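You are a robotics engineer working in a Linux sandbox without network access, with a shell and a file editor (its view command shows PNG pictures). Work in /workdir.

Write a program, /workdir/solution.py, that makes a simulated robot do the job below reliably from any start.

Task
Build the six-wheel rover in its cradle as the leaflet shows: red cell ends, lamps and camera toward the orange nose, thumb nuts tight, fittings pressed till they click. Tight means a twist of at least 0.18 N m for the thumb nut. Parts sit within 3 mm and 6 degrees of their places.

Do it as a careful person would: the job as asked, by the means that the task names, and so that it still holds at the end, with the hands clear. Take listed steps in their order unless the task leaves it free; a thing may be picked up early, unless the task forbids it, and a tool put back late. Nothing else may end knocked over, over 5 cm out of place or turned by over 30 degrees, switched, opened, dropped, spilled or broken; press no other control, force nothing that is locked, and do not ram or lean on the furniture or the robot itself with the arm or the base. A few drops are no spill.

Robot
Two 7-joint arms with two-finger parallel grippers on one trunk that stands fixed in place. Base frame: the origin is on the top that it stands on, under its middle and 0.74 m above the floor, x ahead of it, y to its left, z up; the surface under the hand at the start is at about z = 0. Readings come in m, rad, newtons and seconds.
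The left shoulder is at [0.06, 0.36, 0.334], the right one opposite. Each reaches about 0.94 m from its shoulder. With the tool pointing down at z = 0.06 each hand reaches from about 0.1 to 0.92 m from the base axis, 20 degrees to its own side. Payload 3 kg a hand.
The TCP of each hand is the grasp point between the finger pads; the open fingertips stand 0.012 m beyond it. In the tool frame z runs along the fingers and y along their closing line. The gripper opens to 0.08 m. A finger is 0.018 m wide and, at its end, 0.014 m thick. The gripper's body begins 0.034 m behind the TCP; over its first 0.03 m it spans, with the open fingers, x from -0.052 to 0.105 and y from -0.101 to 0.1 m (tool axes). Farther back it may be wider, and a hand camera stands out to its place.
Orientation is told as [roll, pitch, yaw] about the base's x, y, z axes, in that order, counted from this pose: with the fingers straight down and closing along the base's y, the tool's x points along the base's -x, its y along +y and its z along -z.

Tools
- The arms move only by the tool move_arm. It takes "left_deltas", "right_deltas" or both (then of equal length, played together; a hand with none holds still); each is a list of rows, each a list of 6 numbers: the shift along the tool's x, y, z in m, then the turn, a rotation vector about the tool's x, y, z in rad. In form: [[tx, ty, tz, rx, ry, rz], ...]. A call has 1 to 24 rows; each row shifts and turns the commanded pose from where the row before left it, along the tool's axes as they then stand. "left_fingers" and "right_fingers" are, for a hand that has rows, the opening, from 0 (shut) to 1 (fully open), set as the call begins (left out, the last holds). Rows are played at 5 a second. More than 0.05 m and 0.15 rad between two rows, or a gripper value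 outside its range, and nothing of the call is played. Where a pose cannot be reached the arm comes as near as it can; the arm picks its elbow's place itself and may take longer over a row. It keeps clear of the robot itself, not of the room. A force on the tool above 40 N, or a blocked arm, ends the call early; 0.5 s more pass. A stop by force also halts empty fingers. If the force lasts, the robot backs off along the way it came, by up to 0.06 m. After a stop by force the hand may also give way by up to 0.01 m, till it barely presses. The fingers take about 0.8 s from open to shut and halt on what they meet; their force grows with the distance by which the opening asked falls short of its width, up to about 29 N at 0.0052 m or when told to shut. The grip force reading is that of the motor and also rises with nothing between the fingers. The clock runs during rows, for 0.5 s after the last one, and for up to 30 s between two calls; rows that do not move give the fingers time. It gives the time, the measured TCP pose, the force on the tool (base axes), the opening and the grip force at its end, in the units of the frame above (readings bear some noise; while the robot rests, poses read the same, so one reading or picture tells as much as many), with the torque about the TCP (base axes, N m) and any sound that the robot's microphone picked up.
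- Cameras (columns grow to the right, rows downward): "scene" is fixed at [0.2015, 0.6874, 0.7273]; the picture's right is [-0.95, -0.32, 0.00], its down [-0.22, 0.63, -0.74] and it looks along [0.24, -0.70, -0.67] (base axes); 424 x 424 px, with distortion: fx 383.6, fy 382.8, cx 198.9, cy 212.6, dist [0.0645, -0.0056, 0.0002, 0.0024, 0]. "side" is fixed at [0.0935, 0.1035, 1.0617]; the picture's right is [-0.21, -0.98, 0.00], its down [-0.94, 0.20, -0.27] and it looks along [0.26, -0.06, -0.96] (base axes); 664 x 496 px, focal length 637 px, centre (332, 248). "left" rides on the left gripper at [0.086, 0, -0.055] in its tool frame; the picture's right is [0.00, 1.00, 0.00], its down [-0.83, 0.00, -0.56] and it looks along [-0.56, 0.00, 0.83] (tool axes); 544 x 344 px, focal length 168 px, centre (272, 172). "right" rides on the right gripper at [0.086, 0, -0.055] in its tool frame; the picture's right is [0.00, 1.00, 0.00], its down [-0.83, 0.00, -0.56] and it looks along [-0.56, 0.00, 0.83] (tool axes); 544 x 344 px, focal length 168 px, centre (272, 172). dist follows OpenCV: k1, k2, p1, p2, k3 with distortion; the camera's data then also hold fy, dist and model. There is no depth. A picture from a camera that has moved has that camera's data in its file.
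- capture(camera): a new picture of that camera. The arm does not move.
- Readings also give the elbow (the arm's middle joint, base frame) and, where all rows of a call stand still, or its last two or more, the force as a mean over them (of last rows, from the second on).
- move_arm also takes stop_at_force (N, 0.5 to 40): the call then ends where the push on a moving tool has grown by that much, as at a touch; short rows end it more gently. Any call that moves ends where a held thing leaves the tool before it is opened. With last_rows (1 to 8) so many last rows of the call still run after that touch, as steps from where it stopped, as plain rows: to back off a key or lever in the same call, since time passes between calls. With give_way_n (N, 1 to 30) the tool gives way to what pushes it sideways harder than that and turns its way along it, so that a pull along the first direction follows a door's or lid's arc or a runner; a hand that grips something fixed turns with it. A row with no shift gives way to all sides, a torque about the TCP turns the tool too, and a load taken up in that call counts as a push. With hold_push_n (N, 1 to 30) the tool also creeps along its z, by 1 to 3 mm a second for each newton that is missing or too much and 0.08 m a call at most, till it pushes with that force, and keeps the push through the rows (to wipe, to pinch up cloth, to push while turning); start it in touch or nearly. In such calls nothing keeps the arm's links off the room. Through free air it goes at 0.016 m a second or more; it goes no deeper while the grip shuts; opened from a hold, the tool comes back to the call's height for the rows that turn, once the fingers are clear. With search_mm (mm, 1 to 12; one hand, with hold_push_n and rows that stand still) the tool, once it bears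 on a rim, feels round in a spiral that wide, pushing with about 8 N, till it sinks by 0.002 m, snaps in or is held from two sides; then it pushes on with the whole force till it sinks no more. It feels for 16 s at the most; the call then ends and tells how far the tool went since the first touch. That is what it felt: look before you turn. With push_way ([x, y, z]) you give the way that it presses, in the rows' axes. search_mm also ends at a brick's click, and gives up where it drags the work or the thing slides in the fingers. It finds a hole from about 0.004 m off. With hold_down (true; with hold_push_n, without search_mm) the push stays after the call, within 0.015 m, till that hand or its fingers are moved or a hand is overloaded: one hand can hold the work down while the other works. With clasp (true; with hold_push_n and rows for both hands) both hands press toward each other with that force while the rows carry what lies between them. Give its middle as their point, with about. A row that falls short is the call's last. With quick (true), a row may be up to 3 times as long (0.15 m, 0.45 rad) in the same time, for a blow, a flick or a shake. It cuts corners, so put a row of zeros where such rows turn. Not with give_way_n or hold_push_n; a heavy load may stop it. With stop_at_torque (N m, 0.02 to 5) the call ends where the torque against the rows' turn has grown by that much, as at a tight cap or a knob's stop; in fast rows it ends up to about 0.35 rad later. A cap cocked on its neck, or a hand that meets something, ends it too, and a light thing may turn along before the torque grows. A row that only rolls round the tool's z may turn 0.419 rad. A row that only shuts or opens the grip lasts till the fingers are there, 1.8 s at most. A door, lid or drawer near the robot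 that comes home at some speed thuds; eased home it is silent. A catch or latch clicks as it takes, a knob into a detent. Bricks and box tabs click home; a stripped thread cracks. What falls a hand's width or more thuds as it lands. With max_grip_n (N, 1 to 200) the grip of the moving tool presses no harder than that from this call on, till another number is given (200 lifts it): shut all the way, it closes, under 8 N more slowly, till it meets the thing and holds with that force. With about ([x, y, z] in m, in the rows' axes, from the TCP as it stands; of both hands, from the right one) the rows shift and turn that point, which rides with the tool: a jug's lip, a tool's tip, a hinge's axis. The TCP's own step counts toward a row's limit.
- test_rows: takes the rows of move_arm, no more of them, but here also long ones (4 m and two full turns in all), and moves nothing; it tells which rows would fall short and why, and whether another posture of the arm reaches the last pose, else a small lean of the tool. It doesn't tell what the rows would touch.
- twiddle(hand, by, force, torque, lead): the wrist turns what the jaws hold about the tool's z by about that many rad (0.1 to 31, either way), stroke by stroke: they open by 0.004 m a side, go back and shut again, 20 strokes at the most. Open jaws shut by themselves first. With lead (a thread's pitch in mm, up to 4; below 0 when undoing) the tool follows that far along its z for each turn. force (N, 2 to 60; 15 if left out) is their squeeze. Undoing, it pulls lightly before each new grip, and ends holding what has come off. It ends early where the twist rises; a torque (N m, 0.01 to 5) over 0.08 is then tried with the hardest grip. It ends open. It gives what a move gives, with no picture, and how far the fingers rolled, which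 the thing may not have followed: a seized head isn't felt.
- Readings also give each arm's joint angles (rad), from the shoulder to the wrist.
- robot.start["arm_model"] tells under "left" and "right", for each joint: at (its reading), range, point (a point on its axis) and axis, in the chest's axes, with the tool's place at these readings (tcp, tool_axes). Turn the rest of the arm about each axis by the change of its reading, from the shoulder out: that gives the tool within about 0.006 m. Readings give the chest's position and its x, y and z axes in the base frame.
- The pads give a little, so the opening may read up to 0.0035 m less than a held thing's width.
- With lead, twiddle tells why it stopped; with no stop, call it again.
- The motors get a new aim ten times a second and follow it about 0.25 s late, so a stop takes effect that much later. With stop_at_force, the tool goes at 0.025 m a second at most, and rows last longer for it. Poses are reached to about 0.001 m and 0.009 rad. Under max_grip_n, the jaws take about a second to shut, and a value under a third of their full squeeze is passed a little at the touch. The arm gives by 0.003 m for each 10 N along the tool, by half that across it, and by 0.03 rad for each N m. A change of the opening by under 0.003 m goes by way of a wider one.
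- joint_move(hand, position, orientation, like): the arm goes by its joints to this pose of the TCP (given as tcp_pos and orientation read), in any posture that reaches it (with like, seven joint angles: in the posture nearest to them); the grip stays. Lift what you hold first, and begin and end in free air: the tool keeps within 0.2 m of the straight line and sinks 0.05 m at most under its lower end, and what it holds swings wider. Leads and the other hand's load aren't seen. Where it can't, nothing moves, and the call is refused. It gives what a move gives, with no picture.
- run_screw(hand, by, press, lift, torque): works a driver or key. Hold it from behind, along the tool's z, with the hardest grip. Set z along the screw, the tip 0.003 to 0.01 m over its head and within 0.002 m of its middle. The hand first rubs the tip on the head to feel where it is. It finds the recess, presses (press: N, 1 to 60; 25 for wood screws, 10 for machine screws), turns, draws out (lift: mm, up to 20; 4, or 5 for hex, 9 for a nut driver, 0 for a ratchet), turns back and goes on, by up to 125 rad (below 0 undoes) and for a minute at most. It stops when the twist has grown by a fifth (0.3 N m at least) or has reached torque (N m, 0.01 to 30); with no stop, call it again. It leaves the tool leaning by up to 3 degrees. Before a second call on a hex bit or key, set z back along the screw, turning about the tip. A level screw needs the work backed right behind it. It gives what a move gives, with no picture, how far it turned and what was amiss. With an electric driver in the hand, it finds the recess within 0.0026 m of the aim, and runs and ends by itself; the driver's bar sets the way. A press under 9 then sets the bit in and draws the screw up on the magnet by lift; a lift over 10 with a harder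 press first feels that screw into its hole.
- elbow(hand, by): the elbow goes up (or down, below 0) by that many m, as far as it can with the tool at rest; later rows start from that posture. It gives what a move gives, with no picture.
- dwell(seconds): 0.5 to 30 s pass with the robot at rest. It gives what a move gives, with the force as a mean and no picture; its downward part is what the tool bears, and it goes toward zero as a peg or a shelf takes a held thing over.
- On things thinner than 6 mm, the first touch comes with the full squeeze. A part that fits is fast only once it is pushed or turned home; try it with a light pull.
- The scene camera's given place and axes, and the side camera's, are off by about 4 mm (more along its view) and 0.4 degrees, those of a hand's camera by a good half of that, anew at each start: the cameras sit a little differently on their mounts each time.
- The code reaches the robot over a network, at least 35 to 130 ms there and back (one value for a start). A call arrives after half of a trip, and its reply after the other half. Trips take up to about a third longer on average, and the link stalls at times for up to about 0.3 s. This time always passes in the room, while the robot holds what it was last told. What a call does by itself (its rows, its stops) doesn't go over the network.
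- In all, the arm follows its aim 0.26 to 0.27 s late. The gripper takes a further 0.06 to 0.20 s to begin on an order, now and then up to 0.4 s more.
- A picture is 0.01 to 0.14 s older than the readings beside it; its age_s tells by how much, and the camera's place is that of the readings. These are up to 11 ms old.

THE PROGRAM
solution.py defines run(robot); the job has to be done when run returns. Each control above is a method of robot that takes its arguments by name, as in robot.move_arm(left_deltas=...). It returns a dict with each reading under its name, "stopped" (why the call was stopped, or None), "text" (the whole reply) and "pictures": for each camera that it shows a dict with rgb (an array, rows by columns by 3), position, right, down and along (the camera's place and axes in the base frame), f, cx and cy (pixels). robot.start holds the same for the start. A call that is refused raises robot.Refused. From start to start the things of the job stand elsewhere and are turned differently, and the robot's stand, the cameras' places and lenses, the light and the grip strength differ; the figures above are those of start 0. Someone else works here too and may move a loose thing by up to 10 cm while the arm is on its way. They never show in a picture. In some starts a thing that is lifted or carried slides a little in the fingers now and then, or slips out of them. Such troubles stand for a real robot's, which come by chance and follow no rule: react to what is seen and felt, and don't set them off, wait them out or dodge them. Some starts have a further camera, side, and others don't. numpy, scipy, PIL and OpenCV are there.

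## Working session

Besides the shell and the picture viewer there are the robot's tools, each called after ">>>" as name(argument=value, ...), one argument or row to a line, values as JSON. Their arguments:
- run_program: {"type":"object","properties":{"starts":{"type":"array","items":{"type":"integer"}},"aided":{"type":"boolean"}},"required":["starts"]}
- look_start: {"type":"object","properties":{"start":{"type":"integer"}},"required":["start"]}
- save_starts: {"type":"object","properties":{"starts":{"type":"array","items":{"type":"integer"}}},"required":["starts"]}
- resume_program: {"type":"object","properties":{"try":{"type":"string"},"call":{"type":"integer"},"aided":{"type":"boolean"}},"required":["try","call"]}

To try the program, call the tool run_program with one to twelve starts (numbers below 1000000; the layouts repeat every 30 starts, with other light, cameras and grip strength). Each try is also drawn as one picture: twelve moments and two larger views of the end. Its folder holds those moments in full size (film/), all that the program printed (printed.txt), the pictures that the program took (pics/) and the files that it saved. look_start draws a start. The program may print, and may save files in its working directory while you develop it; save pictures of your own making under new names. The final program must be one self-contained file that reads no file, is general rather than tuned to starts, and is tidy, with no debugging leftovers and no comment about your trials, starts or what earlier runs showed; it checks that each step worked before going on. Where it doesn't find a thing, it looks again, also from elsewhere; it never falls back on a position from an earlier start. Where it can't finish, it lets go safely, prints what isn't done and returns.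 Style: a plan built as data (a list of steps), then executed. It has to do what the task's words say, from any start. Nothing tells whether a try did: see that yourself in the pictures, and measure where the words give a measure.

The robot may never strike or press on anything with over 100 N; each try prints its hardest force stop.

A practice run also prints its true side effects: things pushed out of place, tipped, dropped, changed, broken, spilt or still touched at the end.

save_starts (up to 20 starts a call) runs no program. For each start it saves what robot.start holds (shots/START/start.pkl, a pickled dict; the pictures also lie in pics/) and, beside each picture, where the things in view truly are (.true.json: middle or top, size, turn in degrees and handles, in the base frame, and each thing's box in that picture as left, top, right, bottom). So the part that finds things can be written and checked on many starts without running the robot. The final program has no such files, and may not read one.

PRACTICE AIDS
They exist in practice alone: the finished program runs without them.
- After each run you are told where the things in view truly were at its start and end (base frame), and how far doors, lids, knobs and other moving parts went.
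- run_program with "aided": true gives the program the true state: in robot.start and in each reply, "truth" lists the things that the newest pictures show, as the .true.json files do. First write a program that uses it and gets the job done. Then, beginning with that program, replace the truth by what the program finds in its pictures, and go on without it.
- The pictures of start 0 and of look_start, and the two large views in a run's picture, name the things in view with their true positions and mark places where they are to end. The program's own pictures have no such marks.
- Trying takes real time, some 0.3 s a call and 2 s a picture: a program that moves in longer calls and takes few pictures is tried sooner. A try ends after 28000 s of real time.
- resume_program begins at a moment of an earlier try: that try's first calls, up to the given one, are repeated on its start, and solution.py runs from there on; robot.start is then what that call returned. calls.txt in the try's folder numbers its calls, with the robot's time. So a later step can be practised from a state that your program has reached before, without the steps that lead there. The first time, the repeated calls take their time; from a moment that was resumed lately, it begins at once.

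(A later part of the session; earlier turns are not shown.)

```bash
cd /workdir; wc -l src/*.py src/head.txt dev/*.py; cat src/s4_arm.py
```

```text
   299 src/s10_planning.py
   174 src/s11_handling.py
   147 src/s12_job.py
   243 src/s1_geometry.py
   145 src/s2_models.py
   193 src/s3_vision.py
   182 src/s4_arm.py
   122 src/s5_room.py
   176 src/s6_motion.py
   207 src/s7_kinds.py
   244 src/s8_finding.py
   256 src/s9_scene.py
     6 src/head.txt
    16 dev/ana.py
    38 dev/ba.py
    35 dev/base.py
     6 dev/build.py
    17 dev/data.py
    28 dev/det.py
    86 dev/e1.py
   175 dev/e2.py
    89 dev/e3.py
     7 dev/e4.py
    25 dev/e5.py
    31 dev/e6.py
    10 dev/ed.py
    85 dev/exp.py
    32 dev/fit_chassis.py
    51 dev/fit_parts.py
    79 dev/harness.py
    42 dev/kin.py
    12 dev/lg.py
   111 dev/mfit.py
    86 dev/off.py
    25 dev/pal.py
    56 dev/plan.py
    29 dev/rec.py
    13 dev/room.py
    11 dev/show.py
    10 dev/sm.py
     3 dev/stub.py
    24 dev/survey.py
    16 dev/t10.py
    23 dev/t11.py
     5 dev/t12.py
     9 dev/t13.py
    19 dev/t14.py
    23 dev/t15.py
    14 dev/t16.py
    11 dev/t17.py
    11 dev/t18.py
    12 dev/t19.py
    15 dev/t2.py
     5 dev/t20.py
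    11 dev/t21.py
    11 dev/t22.py
     5 dev/t23.py
    26 dev/t24.py
    17 dev/t25.py
    24 dev/t26.py
    10 dev/t27.py
     6 dev/t28.py
     6 dev/t29.py
    13 dev/t3.py
    11 dev/t30.py
    11 dev/t31.py
    15 dev/t32.py
    23 dev/t33.py
    25 dev/t34.py
    24 dev/t35.py
     7 dev/t36.py
    13 dev/t37.py
    20 dev/t4.py
    17 dev/t5.py
    23 dev/t6.py
    19 dev/t7.py
     4 dev/t8.py
    29 dev/t9.py
  4159 total
from s3_vision import *  # SECTION

# ======================================================================================
# The arms.
# ======================================================================================

ROW_SHIFT, ROW_TURN, ROWS_PER_CALL = 48.0, 0.145, 24
FULL_OPENING, WRIST_BEHIND = 80.0, 207.0
CAMERA_SEAT = 85.65, 0.0, -54.5
FINGER_POINTS = Shape(finger_solids(0)[:3]).cloud(3.5)
FINGER_POINTS, FINGER_SIDES = (np.r_[FINGER_POINTS, FINGER_POINTS * [1, -1, 1]], np.repeat([Y, -Y], len(FINGER_POINTS), 0))
PALM_POINTS = Shape(palm_solids()).cloud(8)
PALM_POINTS = PALM_POINTS[(PALM_POINTS[:, 2] > -85) | (np.abs(PALM_POINTS[:, 1]) > 95)]


def finger_points(inner, outer, every=1):
    """Points on all that the fingers sweep between two openings (numbers, or one pair for each pose)."""
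    inner, outer = (np.asarray(opening, float)[..., None] for opening in (inner, outer))
    points = FINGER_POINTS[::every]
    return points + np.where(np.abs(points[:, 1]) < 0.5, inner, outer)[..., None] / 2 * FINGER_SIDES[::every]


class Trouble(Exception):
    """A step did not go as it should."""


@contextlib.contextmanager
def noting_trouble():
    """For what the job can do without."""
    try:
        yield
    except Trouble as trouble:
        print('Going on without that:', trouble)


class Arm:
    """Kinematics of one arm in the robot's base frame, for many postures at once."""

    def __init__(self, model, chest):
        self.at = np.array(model['at'])
        self.low, self.high = np.array(model['range']).T
        self.points, self.axes = apply(chest, 1000 * np.array(model['point'])), unit(model['axis']) @ chest[:3, :3].T
        self.tool = chest @ pose(1000 * np.array(model['tcp']), rot(rotvec(np.array(model['tool_axes']).T)))
        self.cross = np.array([np.cross(np.eye(3), a) for a in self.axes])

    def forward(self, joints):
        """A point on each joint's axis, the axes, and the tool's pose."""
        turn = (joints - self.at)[..., None, None]
        turns = np.eye(3) + np.sin(turn) * self.cross + (1 - np.cos(turn)) * (self.cross @ self.cross)
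        r, t, points, axes = np.tile(np.eye(3), (len(joints), 1, 1)), 0, [], []
        for j in range(7):
            points.append(r @ self.points[j] + t)
            axes.append(r @ self.axes[j])
            r = r @ turns[:, j]
            t = points[-1] - r @ self.points[j]
        return np.stack(points, 1), np.stack(axes, 1), pose(t, r) @ self.tool

    def natural(self, tools):
        """Elbow-up postures to begin the search for these poses with."""
        wrist = tools[:, :3, 3] - WRIST_BEHIND * tools[:, :3, 2] - self.points[0]
        bearing = np.arctan2(wrist[:, 1], wrist[:, 0])
        upright = rot(np.cross(tools[:, :3, 2], -Z) / np.sinc(np.arccos(-tools[:, 2, 2].clip(-0.99, 1)) / np.pi)[:, None]) @ tools[:, :3, :3]
        side, middle = self.axes[0, 2], (self.low[6] + self.high[6]) / 2
        joints = np.tile([0, -0.2, 0, 2.1, 0, 1.2, 0], (len(tools), 1))
        joints[:, 0] = side * bearing
        roll = side * (bearing - np.arctan2(-upright[:, 0, 1], upright[:, 1, 1]))
        joints[:, 6] = (roll - middle + np.pi) % (2 * np.pi) - np.pi + middle
        return joints.clip(self.low + 0.2, self.high - 0.2)

    def inverse(self, tools, joints=None, rounds=36):
        """Joint angles for the poses, and which of them are reached."""
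        joints = self.natural(tools) if joints is None else np.array(np.broadcast_to(joints, (len(tools), 7)))
        low, high = self.low + 0.05, self.high - 0.05
        for k in range(rounds):
            points, axes, now = self.forward(joints)
            miss = np.c_[(tools - now)[:, :3, 3] / 1000, 0.3 * rotvec(tools[:, :3, :3] @ now[:, :3, :3].transpose(0, 2, 1))]
            jacobian = np.concatenate([np.cross(axes, now[:, None, :3, 3] - points) / 1000, 0.3 * axes], 2).transpose(0, 2, 1)
            room = np.minimum(joints - low, high - joints)
            ease = (0.1 * np.sign(low + high - 2 * joints) * (1 - room / 0.3).clip(0, 1)
                    - joints * [0, 0, 0.15, 0, 0.045, 0, 0]) * (k < rounds - 8)
            free = jacobian * (room / 0.15).clip(0.02, 1)[:, None]
            push = np.linalg.solve(free @ jacobian.transpose(0, 2, 1) + 2e-4 * np.eye(6), miss[..., None] - jacobian @ ease[..., None])
            step = ease + (free.transpose(0, 2, 1) @ push)[..., 0]
            joints = (joints + step * np.minimum(1, 0.4 / np.abs(step).max(1).clip(1e-9))[:, None]).clip(low, high)
        return joints, np.linalg.norm(miss, axis=1) < 1e-3

    def room(self, joints):
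        """How far the nearest joint is from the end of its range."""
        return np.minimum(joints - self.low, self.high - joints).min(-1)


class Hand:
    """One gripper with its arm and camera, moved in world coordinates."""

    def __init__(self, robot, name):
        start = robot.start
        self.robot, self.name = robot, name
        chest = pose(1000 * np.array(start['chest position']), np.array(start['chest axes']).T)
        self.arm = Arm(start['arm_model'][name], chest)
        self.base = pose()          # the robot's base frame in the world, as this arm reads it
        self.mount_error = pose()   # how the camera sits, against how it is said to
        self.load = self.held = None    # the part in the fingers, and its pose in the tool frame
        self.width = 0.0                # of that part between the pads
        self.clicks, self.slipped = 0, False
        self.note(start)
        camera = camera_pose(start['pictures'][name])
        self.mount = pose(CAMERA_SEAT, (inv(self.reported) @ camera)[:3, :3])
        self.camera_bias = (camera - self.reported @ self.mount)[:3, 3]

    def note(self, reply):
        def reading(key):
            return np.array(reply[f'{self.name}_{key}'], float)

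        self.reported = pose(1000 * reading('tcp_pos'), Rotation.from_euler('xyz', reading('orientation')).as_matrix() @ TOOL_DOWN)
        self.joints, self.opening = reading('joint angles'), 1000 * reading('opening')
        self.force = self.base[:3, :3] @ reading('ft_force')
        self.torque = self.base[:3, :3] @ reading('wrist_torque')
        self.text = reply['text']
        self.stopped = reply.get('stopped') or next((line for line in self.text.splitlines() if 'out of reach' in line), None)
        self.clicks += 'snap' in self.text or 'click' in self.text
        self.slipped |= 'left the tool' in (self.stopped or '')

    @property
    def pose(self):
        return self.base @ self.reported

    def grips(self, width):
        """Whether the shut fingers have something of that width between them."""
        return not self.slipped and max(width - 5, 0.3 * width) < self.opening < width + 3

    def points(self):
        """Points on the hand and on what it holds, in the tool frame."""
        load = [apply(self.held, self.load.shape.cloud(5))] if self.load else []
        return np.concatenate([finger_points(self.opening, self.opening), PALM_POINTS] + load)

    def look(self):
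        return View(self, self.robot.capture(camera=self.name)['pictures'][self.name])

    def reach(self, tools, joints=None):
        return self.arm.inverse(inv(self.base) @ tools, joints)

    def divided(self, waypoints, step):
        """The poses, a row apart, on the way from the hand through the waypoints."""
        poses = [self.pose]
        for goal in waypoints:
            shift, turn = gap(poses[-1], goal)
            n = int(np.ceil(max(shift / step, turn / ROW_TURN, 1e-6)))
            poses += list(between(poses[-1], goal, np.arange(1, n + 1) / n))
        return poses

    def move(self, waypoints=(), opening=None, still=0, step=ROW_SHIFT, **options):
        """Goes through the poses, then stands for so many rows.  Returns whether it neither was stopped nor fell short."""
        poses = self.divided(waypoints, step)
        poses = np.array(poses + poses[-1:] * still)
        rows = (untwist(inv(poses[:-1]) @ poses[1:]) / [1000, 1000, 1000, 1, 1, 1]).tolist()
        if opening is not None:
            options[f'{self.name}_fingers'] = float(np.clip(opening / FULL_OPENING, 0, 1))
        for k in range(0, len(rows), ROWS_PER_CALL):
            self.note(self.robot.move_arm(**{f'{self.name}_deltas': rows[k:k + ROWS_PER_CALL]}, **options))
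            if self.stopped:
                return False
        return True

    def set_fingers(self, opening):
        self.move(opening=opening, still=1)
        self.slipped = False

    def push_down(self, force, **options):
        return self.move(still=5, hold_push_n=force, push_way=(-self.pose[2, :3]).tolist(), **options)

    def twiddle(self, **options):
        self.note(self.robot.twiddle(hand=self.name, **options))

    def swing(self, joints):
        """Goes by the joints; for free air only.  Returns whether the robot took the order."""
        goal = self.arm.forward(joints[None])[2][0]
        try:
            self.note(self.robot.joint_move(hand=self.name, position=(goal[:3, 3] / 1000).tolist(), like=joints.tolist(),
                                            orientation=Rotation.from_matrix(goal[:3, :3] @ TOOL_DOWN).as_euler('xyz').tolist()))
        except self.robot.Refused:
            return False
        return True
```

```bash
cd /workdir; cat src/s5_room.py src/s6_motion.py
```

```text
from s4_arm import *  # SECTION

# ======================================================================================
# Keeping clear of things.
# ======================================================================================

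LIMB_RADIUS, PALM_RADIUS = 75.0, 118.0
CRUISING_HEIGHT, LEAST_PLAY = 75.0, 1.3
STEADY = 3.0    # how far a centre of mass may seem to overhang before the thing is taken to tip


class Relief:
    """The height of the highest thing over each cell of the table."""
    CORNER, SIZE = np.array([-750, -480]), np.array([1500, 980])

    def __init__(self, heights=None, cell=1):
        self.heights, self.cell = np.zeros(self.SIZE, np.float32) if heights is None else heights, cell

    def with_bodies(self, bodies):
        heights = self.heights.copy()
        for body in bodies:
            normals = body.shape.normals @ body.place[:3, :3].T
            offsets = body.shape.offsets + normals @ (body.place[:3, 3] - np.r_[self.CORNER, 0])
            corners = apply(body.place, body.shape.corners)[..., :2] - self.CORNER
            for solid, planes, corner in zip(body.shape.solids, np.dstack([normals, offsets]).astype(np.float32), corners):
                (i0, j0), (i1, j1) = np.array([corner.min(0), corner.max(0) + 1]).clip(0, self.SIZE).astype(int)
                xs, ys = np.arange(i0, i1, dtype=np.float32)[:, None] + 0.5, np.arange(j0, j1, dtype=np.float32) + 0.5
                top, bottom = np.inf, -np.inf
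                for a, b, c, d in planes[:None if solid.is_round else 6]:
                    z = (d - a * xs - b * ys) / (c if abs(c) > 1e-4 else 1e-4)
                    top, bottom = (np.minimum(top, z), bottom) if c >= -1e-4 else (top, np.maximum(bottom, z))
                np.maximum(heights[i0:i1, j0:j1], np.where(top > bottom, top, 0), out=heights[i0:i1, j0:j1])
        return Relief(heights)

    def grown(self, aside, up):
        """With everything made wider and higher by so many mm; narrower if aside is below 0."""
        change = cv2.dilate if aside > 0 else cv2.erode
        return Relief(change(self.heights, np.ones((2 * abs(aside) + 1,) * 2, np.uint8)) + np.float32(up))

    def for_balls(self, radius, cell=10):
        """How low the middle of a ball may come."""
        coarse = self.grown(cell // 2, 0).heights[cell // 2::cell, cell // 2::cell]
        reach = cell * np.arange(-int(radius // cell), int(radius // cell) + 1)
        cap = radius ** 2 - reach[:, None] ** 2 - reach ** 2
        return Relief(ndimage.grey_dilation(coarse, footprint=cap > 0, structure=np.sqrt(cap.clip(0)), mode='nearest'), cell)

    def at(self, points):
        i, j = (((points[..., k] - self.CORNER[k]) / self.cell).astype(np.intp) for k in range(2))
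        return self.heights[i.clip(0, self.heights.shape[0] - 1), j.clip(0, self.heights.shape[1] - 1)]

    def clearance(self, poses, points):
        """For each pose, how far the lowest of the points that ride on it stays above the relief."""
        out = [np.zeros(0)]
        for k in range(0, len(poses), 200):
            placed = apply(poses[k:k + 200], points if points.ndim == 2 else points[k:k + 200])
            out.append((placed[..., 2] - self.at(placed)).min(-1))
        return np.concatenate(out)

    def lowered(self, poses, points):
        """The poses, raised or lowered till the points touch the relief."""
        return pose(-self.clearance(poses, points)[:, None] * Z) @ poses

    def toppled(self, poses, points, balance):
        """The poses, tipped a little way as a thing with this centre of mass would, and lowered."""
        ways = ring(np.arange(8) * np.pi / 4)
        placed, centres = apply(poses, points), poses[:, :3, :3] @ balance + poses[:, :3, 3]
        gaps, arms = (placed[..., 2] - self.at(placed)).astype(np.float32), (placed - centres[:, None]).astype(np.float32)
        tips = np.zeros((len(poses), 3))
        for angle in (0.16, 0.12, 0.08, 0.05, 0.03, 0.015):
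            steps = np.r_[[np.zeros(3)], angle * ways]
            drops = (steps + (1 - np.cos(angle)) * Z * steps.any(1)[:, None]).astype(np.float32) @ arms.transpose(0, 2, 1)
            best = ((drops - gaps[:, None]).max(2) + STEADY * np.linalg.norm(steps, axis=1)).argmin(1)
            gaps, tips = gaps - drops[np.arange(len(poses)), best], tips + steps[best]
            arms = arms @ rot(np.cross(Z, steps)).astype(np.float32).transpose(0, 2, 1)[best]
        return self.lowered(pose(centres, rot(np.cross(Z, tips))) @ pose(-centres) @ poses, points)


class Room:
    """The free space that a relief leaves to the robot."""

    def __init__(self, relief, robot_bodies):
        self.limbs = relief.for_balls(LIMB_RADIUS)
        self.wide = relief.grown(14, 14)
        self.aloft = Relief(self.wide.heights.clip(CRUISING_HEIGHT))
        relief = relief.with_bodies(robot_bodies)
        self.tight, self.easy = relief.grown(1, 0.8), relief.grown(4, 2.5)

    def limb_clearance(self, hand, joints):
        """How far the arm stays from the things on the table, the wall and the shelf on it."""
        points, _, tools = hand.arm.forward(joints)
        forearm = [points[:, 3] + f * (points[:, 4] - points[:, 3]) for f in (0, 0.3, 0.55, 0.8, 1)]
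        wrist = [tools[:, :3, 3] - back * tools[:, :3, 2] for back in (WRIST_BEHIND, WRIST_BEHIND + 40, 70)]
        balls = apply(hand.base, np.stack(forearm + wrist, 1))
        _, y, z = np.moveaxis(balls, -1, 0)
        to_shelf = np.hypot((SHELF_FRONT - y).clip(0), np.maximum(SHELF_FOOT - z, z - SHELF_TOP).clip(0))
        behind = np.minimum(to_shelf, WALL - y) - np.r_[[LIMB_RADIUS] * 7, PALM_RADIUS]
        return np.minimum((z - self.limbs.at(balls))[:, :-1].min(1), behind.min(1))

    def hand_cost(self, tools, widths):
        """How cramped the hand is at these poses and on its way there, with the fingers about things of these
        widths; infinite where it would touch something."""
        def fingers(relief, chosen, play, back=0, every=1):
            points = finger_points(widths[chosen], widths[chosen] + 2 * play, every)
            return relief.clearance(tools[chosen] @ pose(-back * Z), points)

        cost = np.full(len(tools), np.inf)
        for left in np.array_split(np.arange(len(tools)), len(tools) // 400 + 1):
            for back, every in ((0, 11), (0, 1), (22, 3), (45, 3)):
                left = left[fingers(self.tight, left, LEAST_PLAY, back, every) > 0]
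                left = left[self.tight.clearance(tools[left] @ pose(-back * Z), PALM_POINTS[::every]) > 0]
            cost[left] = (0.3 * (-fingers(self.easy, left, 3) / 6).clip(0, 1) + 0.6 * (fingers(self.tight, left, 2.5) < 0)
                          + 0.3 * (-self.wide.clearance(tools[left], PALM_POINTS) / 20).clip(0, 1)
                          + 0.9 * (-self.easy.clearance(tools[left], PALM_POINTS) / 2).clip(0, 1))
        return cost

    def play(self, tool, width):
        """How far each finger may stand off a thing of this width."""
        for play in (9, 7, 5.5, 4, 3, 2):
            points = finger_points(width, min(width + 2.4 * play, FULL_OPENING))
            if self.tight.clearance(tool @ pose(-np.outer((0, 11, 22, 45), Z)), points).min() > 0:
                return play
        return LEAST_PLAY
from s5_room import *  # SECTION

# ======================================================================================
# Getting about.
# ======================================================================================

SIGHT_LINE = unit([0, -0.2, 1])     # in the camera's frame: well clear of the fingers
CAREFUL_STEP, GUARD = 20.0, 8.0     # near things: a row's length, and the force that ends a move
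DETOURS = np.array(list(itertools.product((0, 80, -80, 160), (0, 110), (20, 80, 180))))    # ahead, to the arm's own side, up
PARKED = np.array([0, -1.1, 0, 2.0, 0, 1.5, 0])     # the hand is high up, and the shoulder shows the table its narrow side
HAND_BALLS = np.array([(0, 0, -70, 62), (0, 0, -140, 55), (0, 0, -230, 62), (0, 0, 0, 20), (0, 70, -70, 45), (0, -70, -70, 45), (86, 0, -55, 30)])


def tool_pose(p, yaw=0.0, pitch=0.0):
    """A tool that points down with its camera toward the robot, then pitched and turned by so many degrees."""
    return pose(p, rot(Z * (90 + yaw) * DEG) @ rot(Y * pitch * DEG) @ TOOL_DOWN)


class Mover:
    """Takes the hands through the free air, one at a time while the other waits aside."""

    def __init__(self, robot, hands, scene):
        self.robot, self.hands, self.scene = robot, hands, scene
        self.parked = set()
        self.barred, self.misses = [], []   # poses that a hand did not get to, and those at which it got no hold

    def park(self, hand):
        if hand not in self.parked:
            self.travel(hand, hand.base @ hand.arm.forward(PARKED[None])[2][0], PARKED, alone=False)
            self.parked.add(hand)

    def travel(self, hand, goal, joints=None, alone=True):
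        """Takes the hand to the goal, over all that stands between."""
        if alone:
            for other in self.hands:
                if other is not hand:
                    self.park(other)
        self.parked.discard(hand)
        try:
            self.cross_over(hand, goal, hand.reach(goal[None])[0][0] if joints is None else joints)
        except Trouble:
            if not hand.slipped:
                self.barred.append((hand, goal))
            raise

    def cross_over(self, hand, goal, joints):
        def care(tool, relief):
            return {'stop_at_force': GUARD} if relief.clearance(tool[None], points)[0] < 0 else {'step': CAREFUL_STEP}

        room, points = self.scene.room(), hand.points()
        direct = (gap(hand.pose, goal)[0] < 130 and np.abs(joints - hand.joints).max() < 0.5
                  and room.easy.clearance(between(hand.pose, goal, np.linspace(0, 1, 14)), points).min() > 0)
        if not direct:
            start, end = (shifted(t, Z * max(0, 3 - room.aloft.clearance(t[None], points)[0])) for t in (hand.pose, goal))
            if gap(start, hand.pose)[0] > 2:
                self.glide(hand, [start], **care(hand.pose, room.easy))
            self.swing(hand, self.route(hand, room, hand.joints, hand.reach(end[None], joints)[0][0]))
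        if gap(hand.pose, goal)[0] > 4:
            self.glide(hand, [goal], **care(goal, room.wide))

    def glide(self, hand, waypoints, **options):
        """A move that has to arrive; if it does not, the hand goes back the way it came."""
        poses = hand.divided(waypoints, ROW_SHIFT)
        if not hand.move(waypoints, **options):
            trouble = Trouble(f'the {hand.name} hand did not arrive ({hand.stopped})')
            shifts, turns = gap(np.array(poses), hand.pose)
            if not hand.slipped:
                hand.move(poses[:max(1, np.argmin(shifts + 200 * turns))][::-1], stop_at_force=GUARD)
            raise trouble

    def swing(self, hand, postures):
        """Moves the joints evenly through the postures; if the robot will not, the tool takes the same way by rows."""
        stages = [postures[0]] + [stage for leg in itertools.pairwise(postures) for stage in self.stages(hand, *leg)]
        for k, joints in enumerate(stages[1:]):
            if not hand.swing(joints):
                path = np.concatenate([np.linspace(*leg, 7)[1:] for leg in itertools.pairwise(stages[k:])])
                return self.glide(hand, hand.base @ hand.arm.forward(path)[2])
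            if hand.stopped:
                raise Trouble(f'the {hand.name} hand was stopped ({hand.stopped})')

    def stages(self, hand, first, last):
        """Divides a move of the joints till the tool keeps near a straight line; else the robot picks a way of its own."""
        path = np.linspace(first, last, 15)
        points = hand.arm.forward(path)[2][:, :3, 3]
        off_line = points - np.linspace(points[0], points[-1], 15)
        if np.linalg.norm(off_line, axis=1).max() > 140 or (points[:, 2] < points[[0, -1], 2].min() - 35).any():
            return self.stages(hand, first, path[7]) + self.stages(hand, path[7], last)
        return [last]

    def route(self, hand, room, first, last):
        """Postures from the first to the last, between which neither the hand, its load nor the arm comes near anything."""
        def spares(path):
            over_things = room.aloft.clearance(hand.base @ hand.arm.forward(path)[2], points)
            return np.c_[over_things, room.limb_clearance(hand, path), self.spare_room(hand, path) - 15]

        def is_free(a, b):
            spare = spares(np.linspace(a, b, 25))
            return (spare > np.linspace(*spare[[0, -1]].clip(max=0), 25) - 6).all()

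        points = hand.points()
        if is_free(first, last):
            return [first, last]
        seeds = np.repeat(np.linspace(first, last, 3), len(DETOURS), 0)
        detours = np.tile(DETOURS * (1, np.sign(hand.arm.points[0, 1]), 1), (3, 1))
        vias, reached = hand.arm.inverse(pose(detours) @ hand.arm.forward(seeds)[2], seeds)
        postures = np.r_[[first, last], vias[reached & (spares(vias).min(1) > 0)]]
        efforts = 0.6 + np.linalg.norm(postures[:, None] - postures, axis=2)
        queue, visited = [(0.0, 0.0, [0])], set()
        while queue:
            _, effort, way = heapq.heappop(queue)
            if way[-1] not in visited and (len(way) == 1 or is_free(*postures[way[-2:]])):
                if way[-1] == 1:
                    return postures[way]
                visited.add(way[-1])
                for k, more in enumerate(effort + efforts[way[-1]]):
                    heapq.heappush(queue, (more + efforts[k, 1] * (k != 1), more, way + [k]))
        raise Trouble(f'there is no free way for the {hand.name} hand')

    def posture_cost(self, hand, room, tools):
        """How awkward each pose is for the arm (infinite if it cannot take it), and the joint angles for it."""
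        cost, joints = np.full(len(tools), np.inf), np.zeros((len(tools), 7))
        local = inv(hand.base) @ tools
        stretch = np.linalg.norm(local[:, :3, 3] - WRIST_BEHIND * local[:, :3, 2] - hand.arm.points[0], axis=1)
        near = np.nonzero((stretch > 240) & (stretch < 810))[0]
        if len(near):
            joints[near], reached = hand.reach(tools[near])
            spares = np.array([hand.arm.room(joints[near]) / 0.35, self.spare_room(hand, joints[near]) / 25,
                               room.limb_clearance(hand, joints[near]) / 25])
            cost[near] = np.where(reached & (spares.min(0) > 0), 0.8 * ((1 - spares).clip(0) ** 2).sum(0), np.inf)
        for barred_hand, barred in self.barred:
            if barred_hand is hand:
                shift, turn = gap(barred, tools)
                cost += 3 * np.exp(-(shift / 90) ** 2 - (turn / 0.4) ** 2)
        return np.where(cost < 5, cost, np.inf), joints

    def spare_room(self, hand, joints):
        """How far the arm stays from both arms' feet, the pole between them and the shoulder of the arm that waits."""
        points, axes, tools = hand.arm.forward(joints)
        wrist = [points[:, 5:6] + 60 * side * axes[:, 5:6] for side in BOTH]
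        forearm = [points[:, 3:4] + f * (points[:, 5:6] - points[:, 3:4]) for f in (0, 0.3, 0.6)]
        balls = np.concatenate([apply(tools, HAND_BALLS[:, :3])] + wrist + forearm, 1)
        radii, own = np.r_[HAND_BALLS[:, 3], [55] * 5], hand.arm.points[0]
        x, y, z = np.moveaxis(balls - own * (1, -1, 1), -1, 0)
        spares = [np.hypot(x, y) - 100 - radii, np.linalg.norm([x, (np.abs(y) - 90).clip(0), z.clip(0)], axis=0) - 80 - radii,
                  np.linalg.norm(balls[..., :2], axis=2) - 55 - radii, (np.linalg.norm((balls - own)[..., :2], axis=2) - 100 - radii)[:, :-3]]
        return np.concatenate(spares, 1).min(1)

    def look_at(self, point, distance, hands, subject=None, seen_from=(), slant=0.0):
        """A picture of the point from about that distance and slant, from another side than those given."""
        for _ in range(3):
            hand, tool, joints = self.vantage(point, distance, hands, subject, seen_from, slant)
            with noting_trouble():
                self.travel(hand, tool, joints)
                return hand.look()
        raise Trouble('no camera gets to look there')

    def vantage(self, point, distance, hands, subject, seen_from, slant):
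        ways = np.array([tool_pose((0, 0, 0), yaw, pitch) for yaw in range(0, 360, 30) for pitch in (-40, -20, 0, 23, 45)])
        options = []
        for hand in hands:
            room, cameras = self.scene.room(), ways @ hand.mount
            sights = np.tile(cameras[:, :3, :3] @ SIGHT_LINE, (2, 1))
            lengths = np.repeat([distance, 1.35 * distance], len(ways))
            tools = pose(point - lengths[:, None] * sights - np.tile(cameras[:, :3, 3], (2, 1))) @ np.tile(ways, (2, 1, 1))
            cost, joints = self.posture_cost(hand, room, tools)
            cost[room.wide.clearance(tools, hand.points()) < 0] = np.inf
            on_the_way = point - np.linspace(12, distance, 40)[:, None, None] * sights
            cost += 1.5 * (on_the_way[..., 2] < self.scene.room(subject).tight.at(on_the_way)).any(0)
            cost += 0.4 * (lengths > distance) + 1.5 * (np.arccos(-sights[:, 2].clip(-1, 1)) - slant * DEG) ** 2
            cost += 0.12 * np.abs(joints - hand.joints).max(1) + 0.3 * (hand in self.parked)
            for eye in seen_from:
                cost += 1.5 * np.exp(-(np.linalg.norm(sights - unit(point - eye), axis=1) / 0.5) ** 2)
            options += [(c, hand, t, q) for c, t, q in zip(cost, tools, joints) if np.isfinite(c)]
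        if not options:
            raise Trouble('no camera can be brought to look there')
        return min(options, key=lambda option: option[0])[1:]
```

```bash
cd /workdir; cat src/s10_planning.py
```

```text
from s9_scene import *  # SECTION

# ======================================================================================
# Choosing how to hold a part, so that it can be both picked up and built in, if need be
# after it has been put down and taken anew.  Costs are on one scale; infinite is impossible.
# ======================================================================================

PAD_HALF_WIDTH, PAD_BACK, PAD_TIP, RECESS = 9.0, -5.0, 12.0, 2.3
STEEPEST, REGRASP_COST, NUT_PLAY = 62 * DEG, 1.2, 5.0
SLIDE_STEP, SLIDE_STEPS = 3.0, 24
PALM = Shape(palm_solids())


@dataclass
class Grasps:
    """Tool poses in a part's frame, with the width between the pads and the costs of each."""
    tools: np.ndarray
    widths: np.ndarray
    costs: np.ndarray
    fitting_costs: np.ndarray

    def __getitem__(self, chosen):
        return Grasps(*(column[chosen] for column in vars(self).values()))

    def with_turns(self, turns):
        """Each of them after each of the turns."""
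        repeated = self[np.tile(np.arange(len(self.tools)), len(turns))]
        repeated.tools = (turns[:, None] @ self.tools).reshape(-1, 4, 4)
        return repeated


def squeeze(points):
    """For a part's points in the tool frame: the middle between the shut pads' contacts, the width there and how
    deep in the fingers they bear.  None if they would get no sure hold."""
    x, y, z = points[np.abs(points[:, 0]) < PAD_HALF_WIDTH + 2.5].T

    def under_pad(margin):
        return (np.abs(x) < PAD_HALF_WIDTH + margin) & (z > PAD_BACK - min(margin, 0)) & (z < PAD_TIP + margin)

    sure, possible = under_pad(-2.8), under_pad(1.2)
    if not sure.any() or np.ptp(y[possible]) > min(np.ptp(y[sure]) + 0.5, FULL_OPENING - 4):
        return None
    middle, width = (y[sure].max() + y[sure].min()) / 2, np.ptp(y[sure])
    if np.any((z <= PAD_BACK) & (np.abs(y - middle) > width / 2 + RECESS)):
        return None
    contacts = [np.c_[x, z][under_pad(0) & (side * (y - middle) > width / 2 - 0.3)] for side in BOTH]
    one, other = (contact.mean(0) for contact in contacts)
    if np.linalg.norm(one - other) > 4:
        return None
    return np.insert((one + other) / 2, 1, middle), width, PAD_TIP - max(contact[:, 1].min() for contact in contacts)


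@functools.cache
def grasps_of(kind):
    found = []
    for pinch in kind.pinches:
        first = frame(np.cross(pinch.axis, X if abs(pinch.axis[0]) < 0.9 else Y), pinch.axis)
        for point, angle, back in itertools.product(pinch.points, range(0, 360, 10), (0, 3, 6, 9)):
            tool = pose(point, first @ rot(Y * angle * DEG)) @ pose(-back * Z)
            hold = squeeze(apply(inv(tool), kind.shape.cloud(1.5)))
            if hold and np.hypot(hold[0][0], hold[0][2] - back) < 8:
                middle, width, depth = hold
                cost = pinch.cost + 0.35 * max(0, 1 - depth / 12) + 0.007 * abs(apply(inv(tool), kind.balance)[0])
                for way in (tool @ pose(middle * Y, rot(half * np.pi * Z)) for half in (0, 1)):
                    if PALM.depth_inside(apply(inv(way), kind.cloud)).max() < -2:
                        found.append((way, width, cost, pinch.fitting_cost))
    return Grasps(*map(np.array, zip(*found)))


def slope_cost(tools):
    slope = np.arccos(np.clip(-tools[..., 2, 2], -1, 1))
    return np.where(slope < STEEPEST, 0.9 * slope ** 2, np.inf)


@functools.cache
def table_costs(kind):
    """For each of a kind's ways to rest, the cost of each grasp on a clear table."""
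    grasps, out = grasps_of(kind), []
    turned = grasps.with_turns(kind.turns)
    for up in kind.rests:
        tools = pose(-(kind.cloud @ up).min() * Z, up_to_z(up)) @ turned.tools
        upward = tools[:, 2, :3]
        lowest = np.minimum((upward @ np.array([(x, 0, PAD_TIP) for x in (-9, 9)]).T).min(1) - np.abs(upward[:, 1]) * (turned.widths / 2 + 20),
                            (upward @ PALM.corners.reshape(-1, 3).T).min(1) - 3)
        out.append(np.where(tools[:, 2, 3] + lowest > 1.5, slope_cost(tools), np.inf).reshape(len(kind.turns), -1).min(0))
    return np.array(out) + grasps.costs


def slide(part, way, aside):
    """Where a fingertip touches a part when it comes this way, off its middle by a share of its half breadth,
    and the places that the part then passes through."""
    place, across, places = part.place, np.cross(Z, way), []
    points = apply(place, part.kind.cloud) - apply(place, part.kind.balance)
    lane = apply(place, part.kind.balance) @ across + aside * np.abs(points @ across).max()
    inertia, front, touch = 0.6 * (points[:, :2] ** 2).sum(1).mean(), None, None
    for _ in range(SLIDE_STEPS):
        points, centre = apply(place, part.kind.cloud), apply(place, part.kind.balance)
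        points = points[np.abs(points @ across - lane) < PAD_HALF_WIDTH]
        if front is None:
            front = (points @ way).min()
            touch = front * way + lane * across + min(centre[2], points[:, 2].min() + 10) * Z
        front += SLIDE_STEP
        depths = (front - points @ way).clip(0)
        if not depths.any():
            break
        arm = np.cross(Z, np.average(points, 0, depths) - centre)
        shift = np.linalg.solve(np.eye(3) + np.outer(arm, arm) / inertia, depths.max() * way)
        place = pose(shift) @ turns_about(centre, rot(Z * (arm @ shift) / inertia)) @ place
        places.append(place)
    return touch, np.array(places)


@dataclass
class Choice:
    """A pose of a hand about a part."""
    cost: float
    hand: Hand
    tool: np.ndarray
    joints: np.ndarray
    width: float
    place: np.ndarray           # of the part
    stroke: np.ndarray = None   # of a push


class Planner:
    """Plans the handling of parts of one kind for a step, or with no step just to get them out of the way."""

    def __init__(self, mover, scene, kind, step=None):
        self.mover, self.scene, self.kind, self.step = mover, scene, kind, step
        self.grasps, on_table, self.random = grasps_of(kind), table_costs(kind), np.random.default_rng(0)
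        anywhere = self.grasps.fitting_costs + 1.5 * slope_cost(self.grasps.tools)
        at_seat = dict.fromkeys(mover.hands, anywhere) if step is None else self.seat_costs()
        via_table = np.inf
        for _ in range(4):
            self.rest_costs = (on_table + np.minimum(np.min(list(at_seat.values()), 0), via_table)).min(1)
            via_table = REGRASP_COST + (on_table + self.rest_costs[:, None]).min(0)
        self.onward = {hand: np.minimum(costs, via_table) for hand, costs in at_seat.items()}

    def arm_costs(self, hand, room, tools):
        """The posture costs of many poses; those that are nearly alike share one."""
        keys = np.c_[tools[:, :3, 1:3].reshape(-1, 6) * 5, tools[:, :3, 3] / 60].round()
        _, first, which = np.unique(keys, axis=0, return_index=True, return_inverse=True)
        return self.mover.posture_cost(hand, room, tools[first])[0][which.ravel()]

    def fitting_costs(self, room, tools, widths):
        """The hand's costs at the seat.  About a nut it has to stand straight and be free to turn."""
        cost = 1.5 * slope_cost(tools)
        if self.kind.fastening != 'screw':
            upright = np.isfinite(cost)
            cost[upright] += room.hand_cost(tools[upright], widths[upright])
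            return cost
        cost[-tools[:, 2, 2] < np.cos(4 * DEG)] = np.inf
        for k in np.nonzero(np.isfinite(cost))[0]:
            strokes = tools[k] @ pose(0.7 * -Z, rot(np.outer(np.arange(12), Z) * np.pi / 6))
            cost[k] += room.hand_cost(strokes, np.full(12, widths[k] + 2 * NUT_PLAY)).max()
        return cost

    def seat_costs(self):
        room, turns = self.scene.room(*self.scene.on_seat(self.step)), self.kind.turns
        grasps = self.grasps.with_turns(turns)
        tools, cost = self.scene.seat(self.step) @ grasps.tools, grasps.fitting_costs.copy()
        fit = np.isfinite(cost)
        cost[fit] += self.fitting_costs(room, tools[fit], grasps.widths[fit])
        fit, by_hand = np.isfinite(cost), {hand: cost.copy() for hand in self.mover.hands}
        for hand, total in by_hand.items():
            total[fit] += self.arm_costs(hand, room, tools[fit])
        return {hand: total.reshape(len(turns), -1).min(0) for hand, total in by_hand.items()}

    def cheapest(self, room, tools, widths, places, bounds, hand_cost=None):
        """The best choice among the poses; bounds holds, for each hand, what each costs before hand and arm are tried."""
        least, best = np.min(list(bounds.values()), 0), None
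        order = np.argsort(least)[:np.isfinite(least).sum()]
        for batch in np.array_split(order, len(order) // 250 + 1):
            if not len(batch) or (best and least[batch[0]] > best.cost - 0.1):
                break
            cramped = (hand_cost or room.hand_cost)(tools[batch], widths[batch])
            for hand, bound in bounds.items():
                total = bound[batch] + cramped
                free = np.nonzero(total < (best.cost if best else np.inf))[0]
                total = total[free] + self.arm_costs(hand, room, tools[batch[free]])
                few = free[np.argsort(total)[:6]]
                cost, joints = self.mover.posture_cost(hand, room, tools[batch[few]])
                for c, k, q in zip(cost + bound[batch[few]] + cramped[few], batch[few], joints):
                    if c < (best.cost if best else np.inf):
                        best = Choice(c, hand, tools[k], q, widths[k], places[k])
        return best

    def pick(self, place, room):
        """The best way to pick up a part that lies there, or None."""
        turns = self.kind.turns
        grasps = self.grasps.with_turns(turns)
        tools, places = place @ grasps.tools, np.repeat(place @ turns, len(self.grasps.tools), 0)
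        costs = slope_cost(tools) + grasps.costs
        for miss in self.mover.misses:
            apart, across = tools[:, :3, 3] - miss[:3, 3], np.cross(tools[:, :3, 1], miss[:3, 1])
            costs += 0.5 * np.exp(-((apart / 25) ** 2 + (across / 0.35) ** 2).sum(1))
        bounds = {hand: costs + np.tile(onward, len(turns)) + 0.03 * (hand in self.mover.parked) for hand, onward in self.onward.items()}
        return self.cheapest(room, tools, grasps.widths, places, bounds)

    def fitting(self, hand):
        """The best way to bring what the hand holds to the seat, or None."""
        room, places = self.scene.room(), self.scene.seat(self.step) @ self.kind.turns
        tools = places @ inv(hand.held)
        held_as = self.grasps.tools[:, :3] - inv(hand.held)[:3]
        nearest = np.argmin(np.linalg.norm(held_as[..., 3], axis=1) / 8 + np.linalg.norm(held_as[..., :3], axis=(1, 2)))
        bounds = {hand: self.grasps.fitting_costs[nearest] + 0.03 * gap(hand.pose, tools)[1]}
        return self.cheapest(room, tools, np.full(len(tools), hand.width), places, bounds, functools.partial(self.fitting_costs, room))

    def clear_spots(self, near, away_from):
        """Level places on the table and the mat with the most room round them, and a cost for each."""
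        heights = self.scene.room().tight.heights[::3, ::3]
        level = ndimage.maximum_filter(heights, 3) - ndimage.minimum_filter(heights, 3) < 1
        flat, free = (3 * ndimage.distance_transform_edt(mask) for mask in (level & (heights < 13), heights < 20))
        xs, ys = (np.arange(n) * 3 + corner for n, corner in zip(heights.shape, Relief.CORNER))
        points = np.stack(np.broadcast_arrays(xs[:, None], ys, heights - 0.8), -1)
        cost = (1 - (free - self.kind.radius) / 70).clip(0) + np.linalg.norm(points[..., :2] - near[:2], axis=-1) / 1500
        cost[(flat < min(0.85 * self.kind.radius, 60)) | (np.abs(points[..., 0]) > 400) | (np.abs(points[..., 1] - 10) > 230)] = np.inf
        for point in away_from:
            cost[np.linalg.norm(points[..., :2] - point[:2], axis=-1) < 130 + self.kind.radius] = np.inf
        cost[(np.abs(points[..., 0]) < 190) & (np.abs(points[..., 1]) < 125 + self.kind.radius)] += 3
        spots = []
        while len(spots) < 10 and np.isfinite(cost.min()):
            best = np.unravel_index(cost.argmin(), cost.shape)
            spots.append((points[best], 0.4 * cost[best]))
            cost[np.linalg.norm(points[..., :2] - points[best][:2], axis=-1) < 55] = np.inf
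        return spots

    def put_down(self, hand, away_from=()):
        """The best way to put down what the hand holds, so that it can be taken anew, or None."""
        kind, room, best = self.kind, self.scene.room(), None
        ways = np.array([pose(-(kind.cloud @ up).min() * Z, rot(Z * yaw * DEG) @ up_to_z(up)) @ kind.turns
                         for up in kind.rests for yaw in range(0, 360, 30)]).reshape(-1, 4, 4)
        ways[:, :2, 3] -= (ways[:, :3, :3] @ kind.middle + ways[:, :3, 3])[:, :2]
        slopes = slope_cost(ways @ inv(hand.held))
        costs = slopes + np.repeat(self.rest_costs.clip(0, 9), len(ways) // len(kind.rests))
        for k, (spot, cramped) in enumerate(self.clear_spots(hand.pose[:3, 3], away_from) * 2):
            places, whims = shifted(ways, spot), np.repeat(self.random.random(len(ways) // len(kind.turns)), len(kind.turns))
            bounds = np.where(room.easy.clearance(places, kind.feet) > -3.5, costs + 0.04 * k * whims, np.inf)
            choice = self.cheapest(room, places @ inv(hand.held), np.full(len(ways), hand.width), places, {hand: bounds})
            if choice:
                way, again = gap(choice.place, places)[1].argmin(), self.pick(choice.place, room)
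                choice.cost += slopes[way] - bounds[way] + cramped + (again.cost if again else 20)
                best = min(choice, best or choice, key=lambda c: c.cost)
            if best and best.cost < costs.min() + 0.3 + 0.05 * k:
                break
        return best

    def blockers(self, part):
        """The loose parts that stand in the way of the best hold that the part would offer without them."""
        others = [other for other in self.scene.loose() if other is not part]
        choice = self.pick(part.place, self.scene.room(part, *others))
        if choice is None:
            return []
        points = np.r_[finger_points(choice.width, choice.width + 5), PALM_POINTS]
        way = choice.tool @ pose(-np.outer((0, 22, 45), Z))
        return [other for other in others if np.linalg.norm(other.middle - part.middle) < 150 + other.kind.radius
                and Relief().with_bodies([other]).grown(2, 1).clearance(way, points).min() < 0]

    def shove(self, part):
        """The best way to push a part with the shut fingers to where it can be picked up, or None."""
        room, ground, options = self.scene.room(part), self.scene.ground(part), []
        for way, aside in itertools.product(ring(np.arange(16) * np.pi / 8), (0, 0.55, -0.55)):
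            touch, turning = slide(part, way, aside)
            guided = pose(np.outer(np.arange(1, SLIDE_STEPS + 1), SLIDE_STEP * way)) @ part.place
            free, free_if_guided = (np.cumprod(ground.clearance(t, self.kind.feet) > -1.5).sum() for t in (turning, guided))
            places, free = (guided, free_if_guided) if free < min(5, len(turning), free_if_guided) else (turning, free)
            for steps in {min(free, len(places) // 2), free} if free > 4 else ():
                choice = self.pusher(room, part, touch, way * steps * SLIDE_STEP)
                if choice:
                    choice.place = ground.lowered(places[steps - 1][None], self.kind.feet)[0]
                    choice.cost += 0.6 * gap(part.place, choice.place)[1] + 0.1 * abs((choice.place - part.place)[2, 3])
                    options.append(choice)
        options = sorted(options, key=lambda option: option.cost)[:30]
        for option in options:
            again = self.pick(option.place, room)
            option.cost += again.cost if again else 20 - np.linalg.norm(option.stroke) / 20
        return min(options, key=lambda option: option.cost, default=None)

    def pusher(self, room, part, touch, stroke):
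        """The best pose of the shut fingers just behind a point of the part, for pushing it by the stroke."""
        way, fingers = unit(stroke), finger_points(0, 0)
        turns = np.array([tool_pose((0, 0, 0), yaw + np.arctan2(way[1], way[0]) / DEG, pitch)
                          for yaw in range(0, 360, 45) for pitch in (0, 20, -20, 40, -40)])
        turned, top = apply(turns, fingers), apply(part.place, self.kind.cloud)[:, 2].max()
        lowest = turned[..., 2].min(1)
        front = np.where(turned[..., 2] - lowest[:, None] < top - touch[2] + 2, turned @ way, -np.inf).max(1)
        tips = turned[..., :2].mean(1, where=turned[..., 2:] < lowest[:, None, None] + 4)
        tools = pose(touch - np.c_[tips, lowest + 3] - (front - tips @ way[:2] + 3)[:, None] * way) @ turns
        path = [shifted(tools, f * stroke) for f in np.linspace(0, 1, 8)]
        spare = np.min([np.minimum(room.tight.clearance(t, fingers) - 1, room.easy.clearance(t, PALM_POINTS)) for t in path], 0)
        raised = (-spare).clip(0)
        free = np.nonzero(touch[2] - 3 + raised < min(top - 4, touch[2] + 5))[0]
        tools, best = pose(raised[free, None] * Z) @ tools[free], None
        for hand in self.mover.hands if len(free) else ():
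            costs, joints = self.mover.posture_cost(hand, room, np.r_[tools, shifted(tools, stroke)])
            costs = costs.reshape(2, -1).max(0) + slope_cost(tools) + 0.05 * raised[free]
            if costs.min() < (best.cost if best else np.inf):
                best = Choice(costs.min(), hand, tools[costs.argmin()], joints[costs.argmin()], 0, part.place, stroke)
        return best
```

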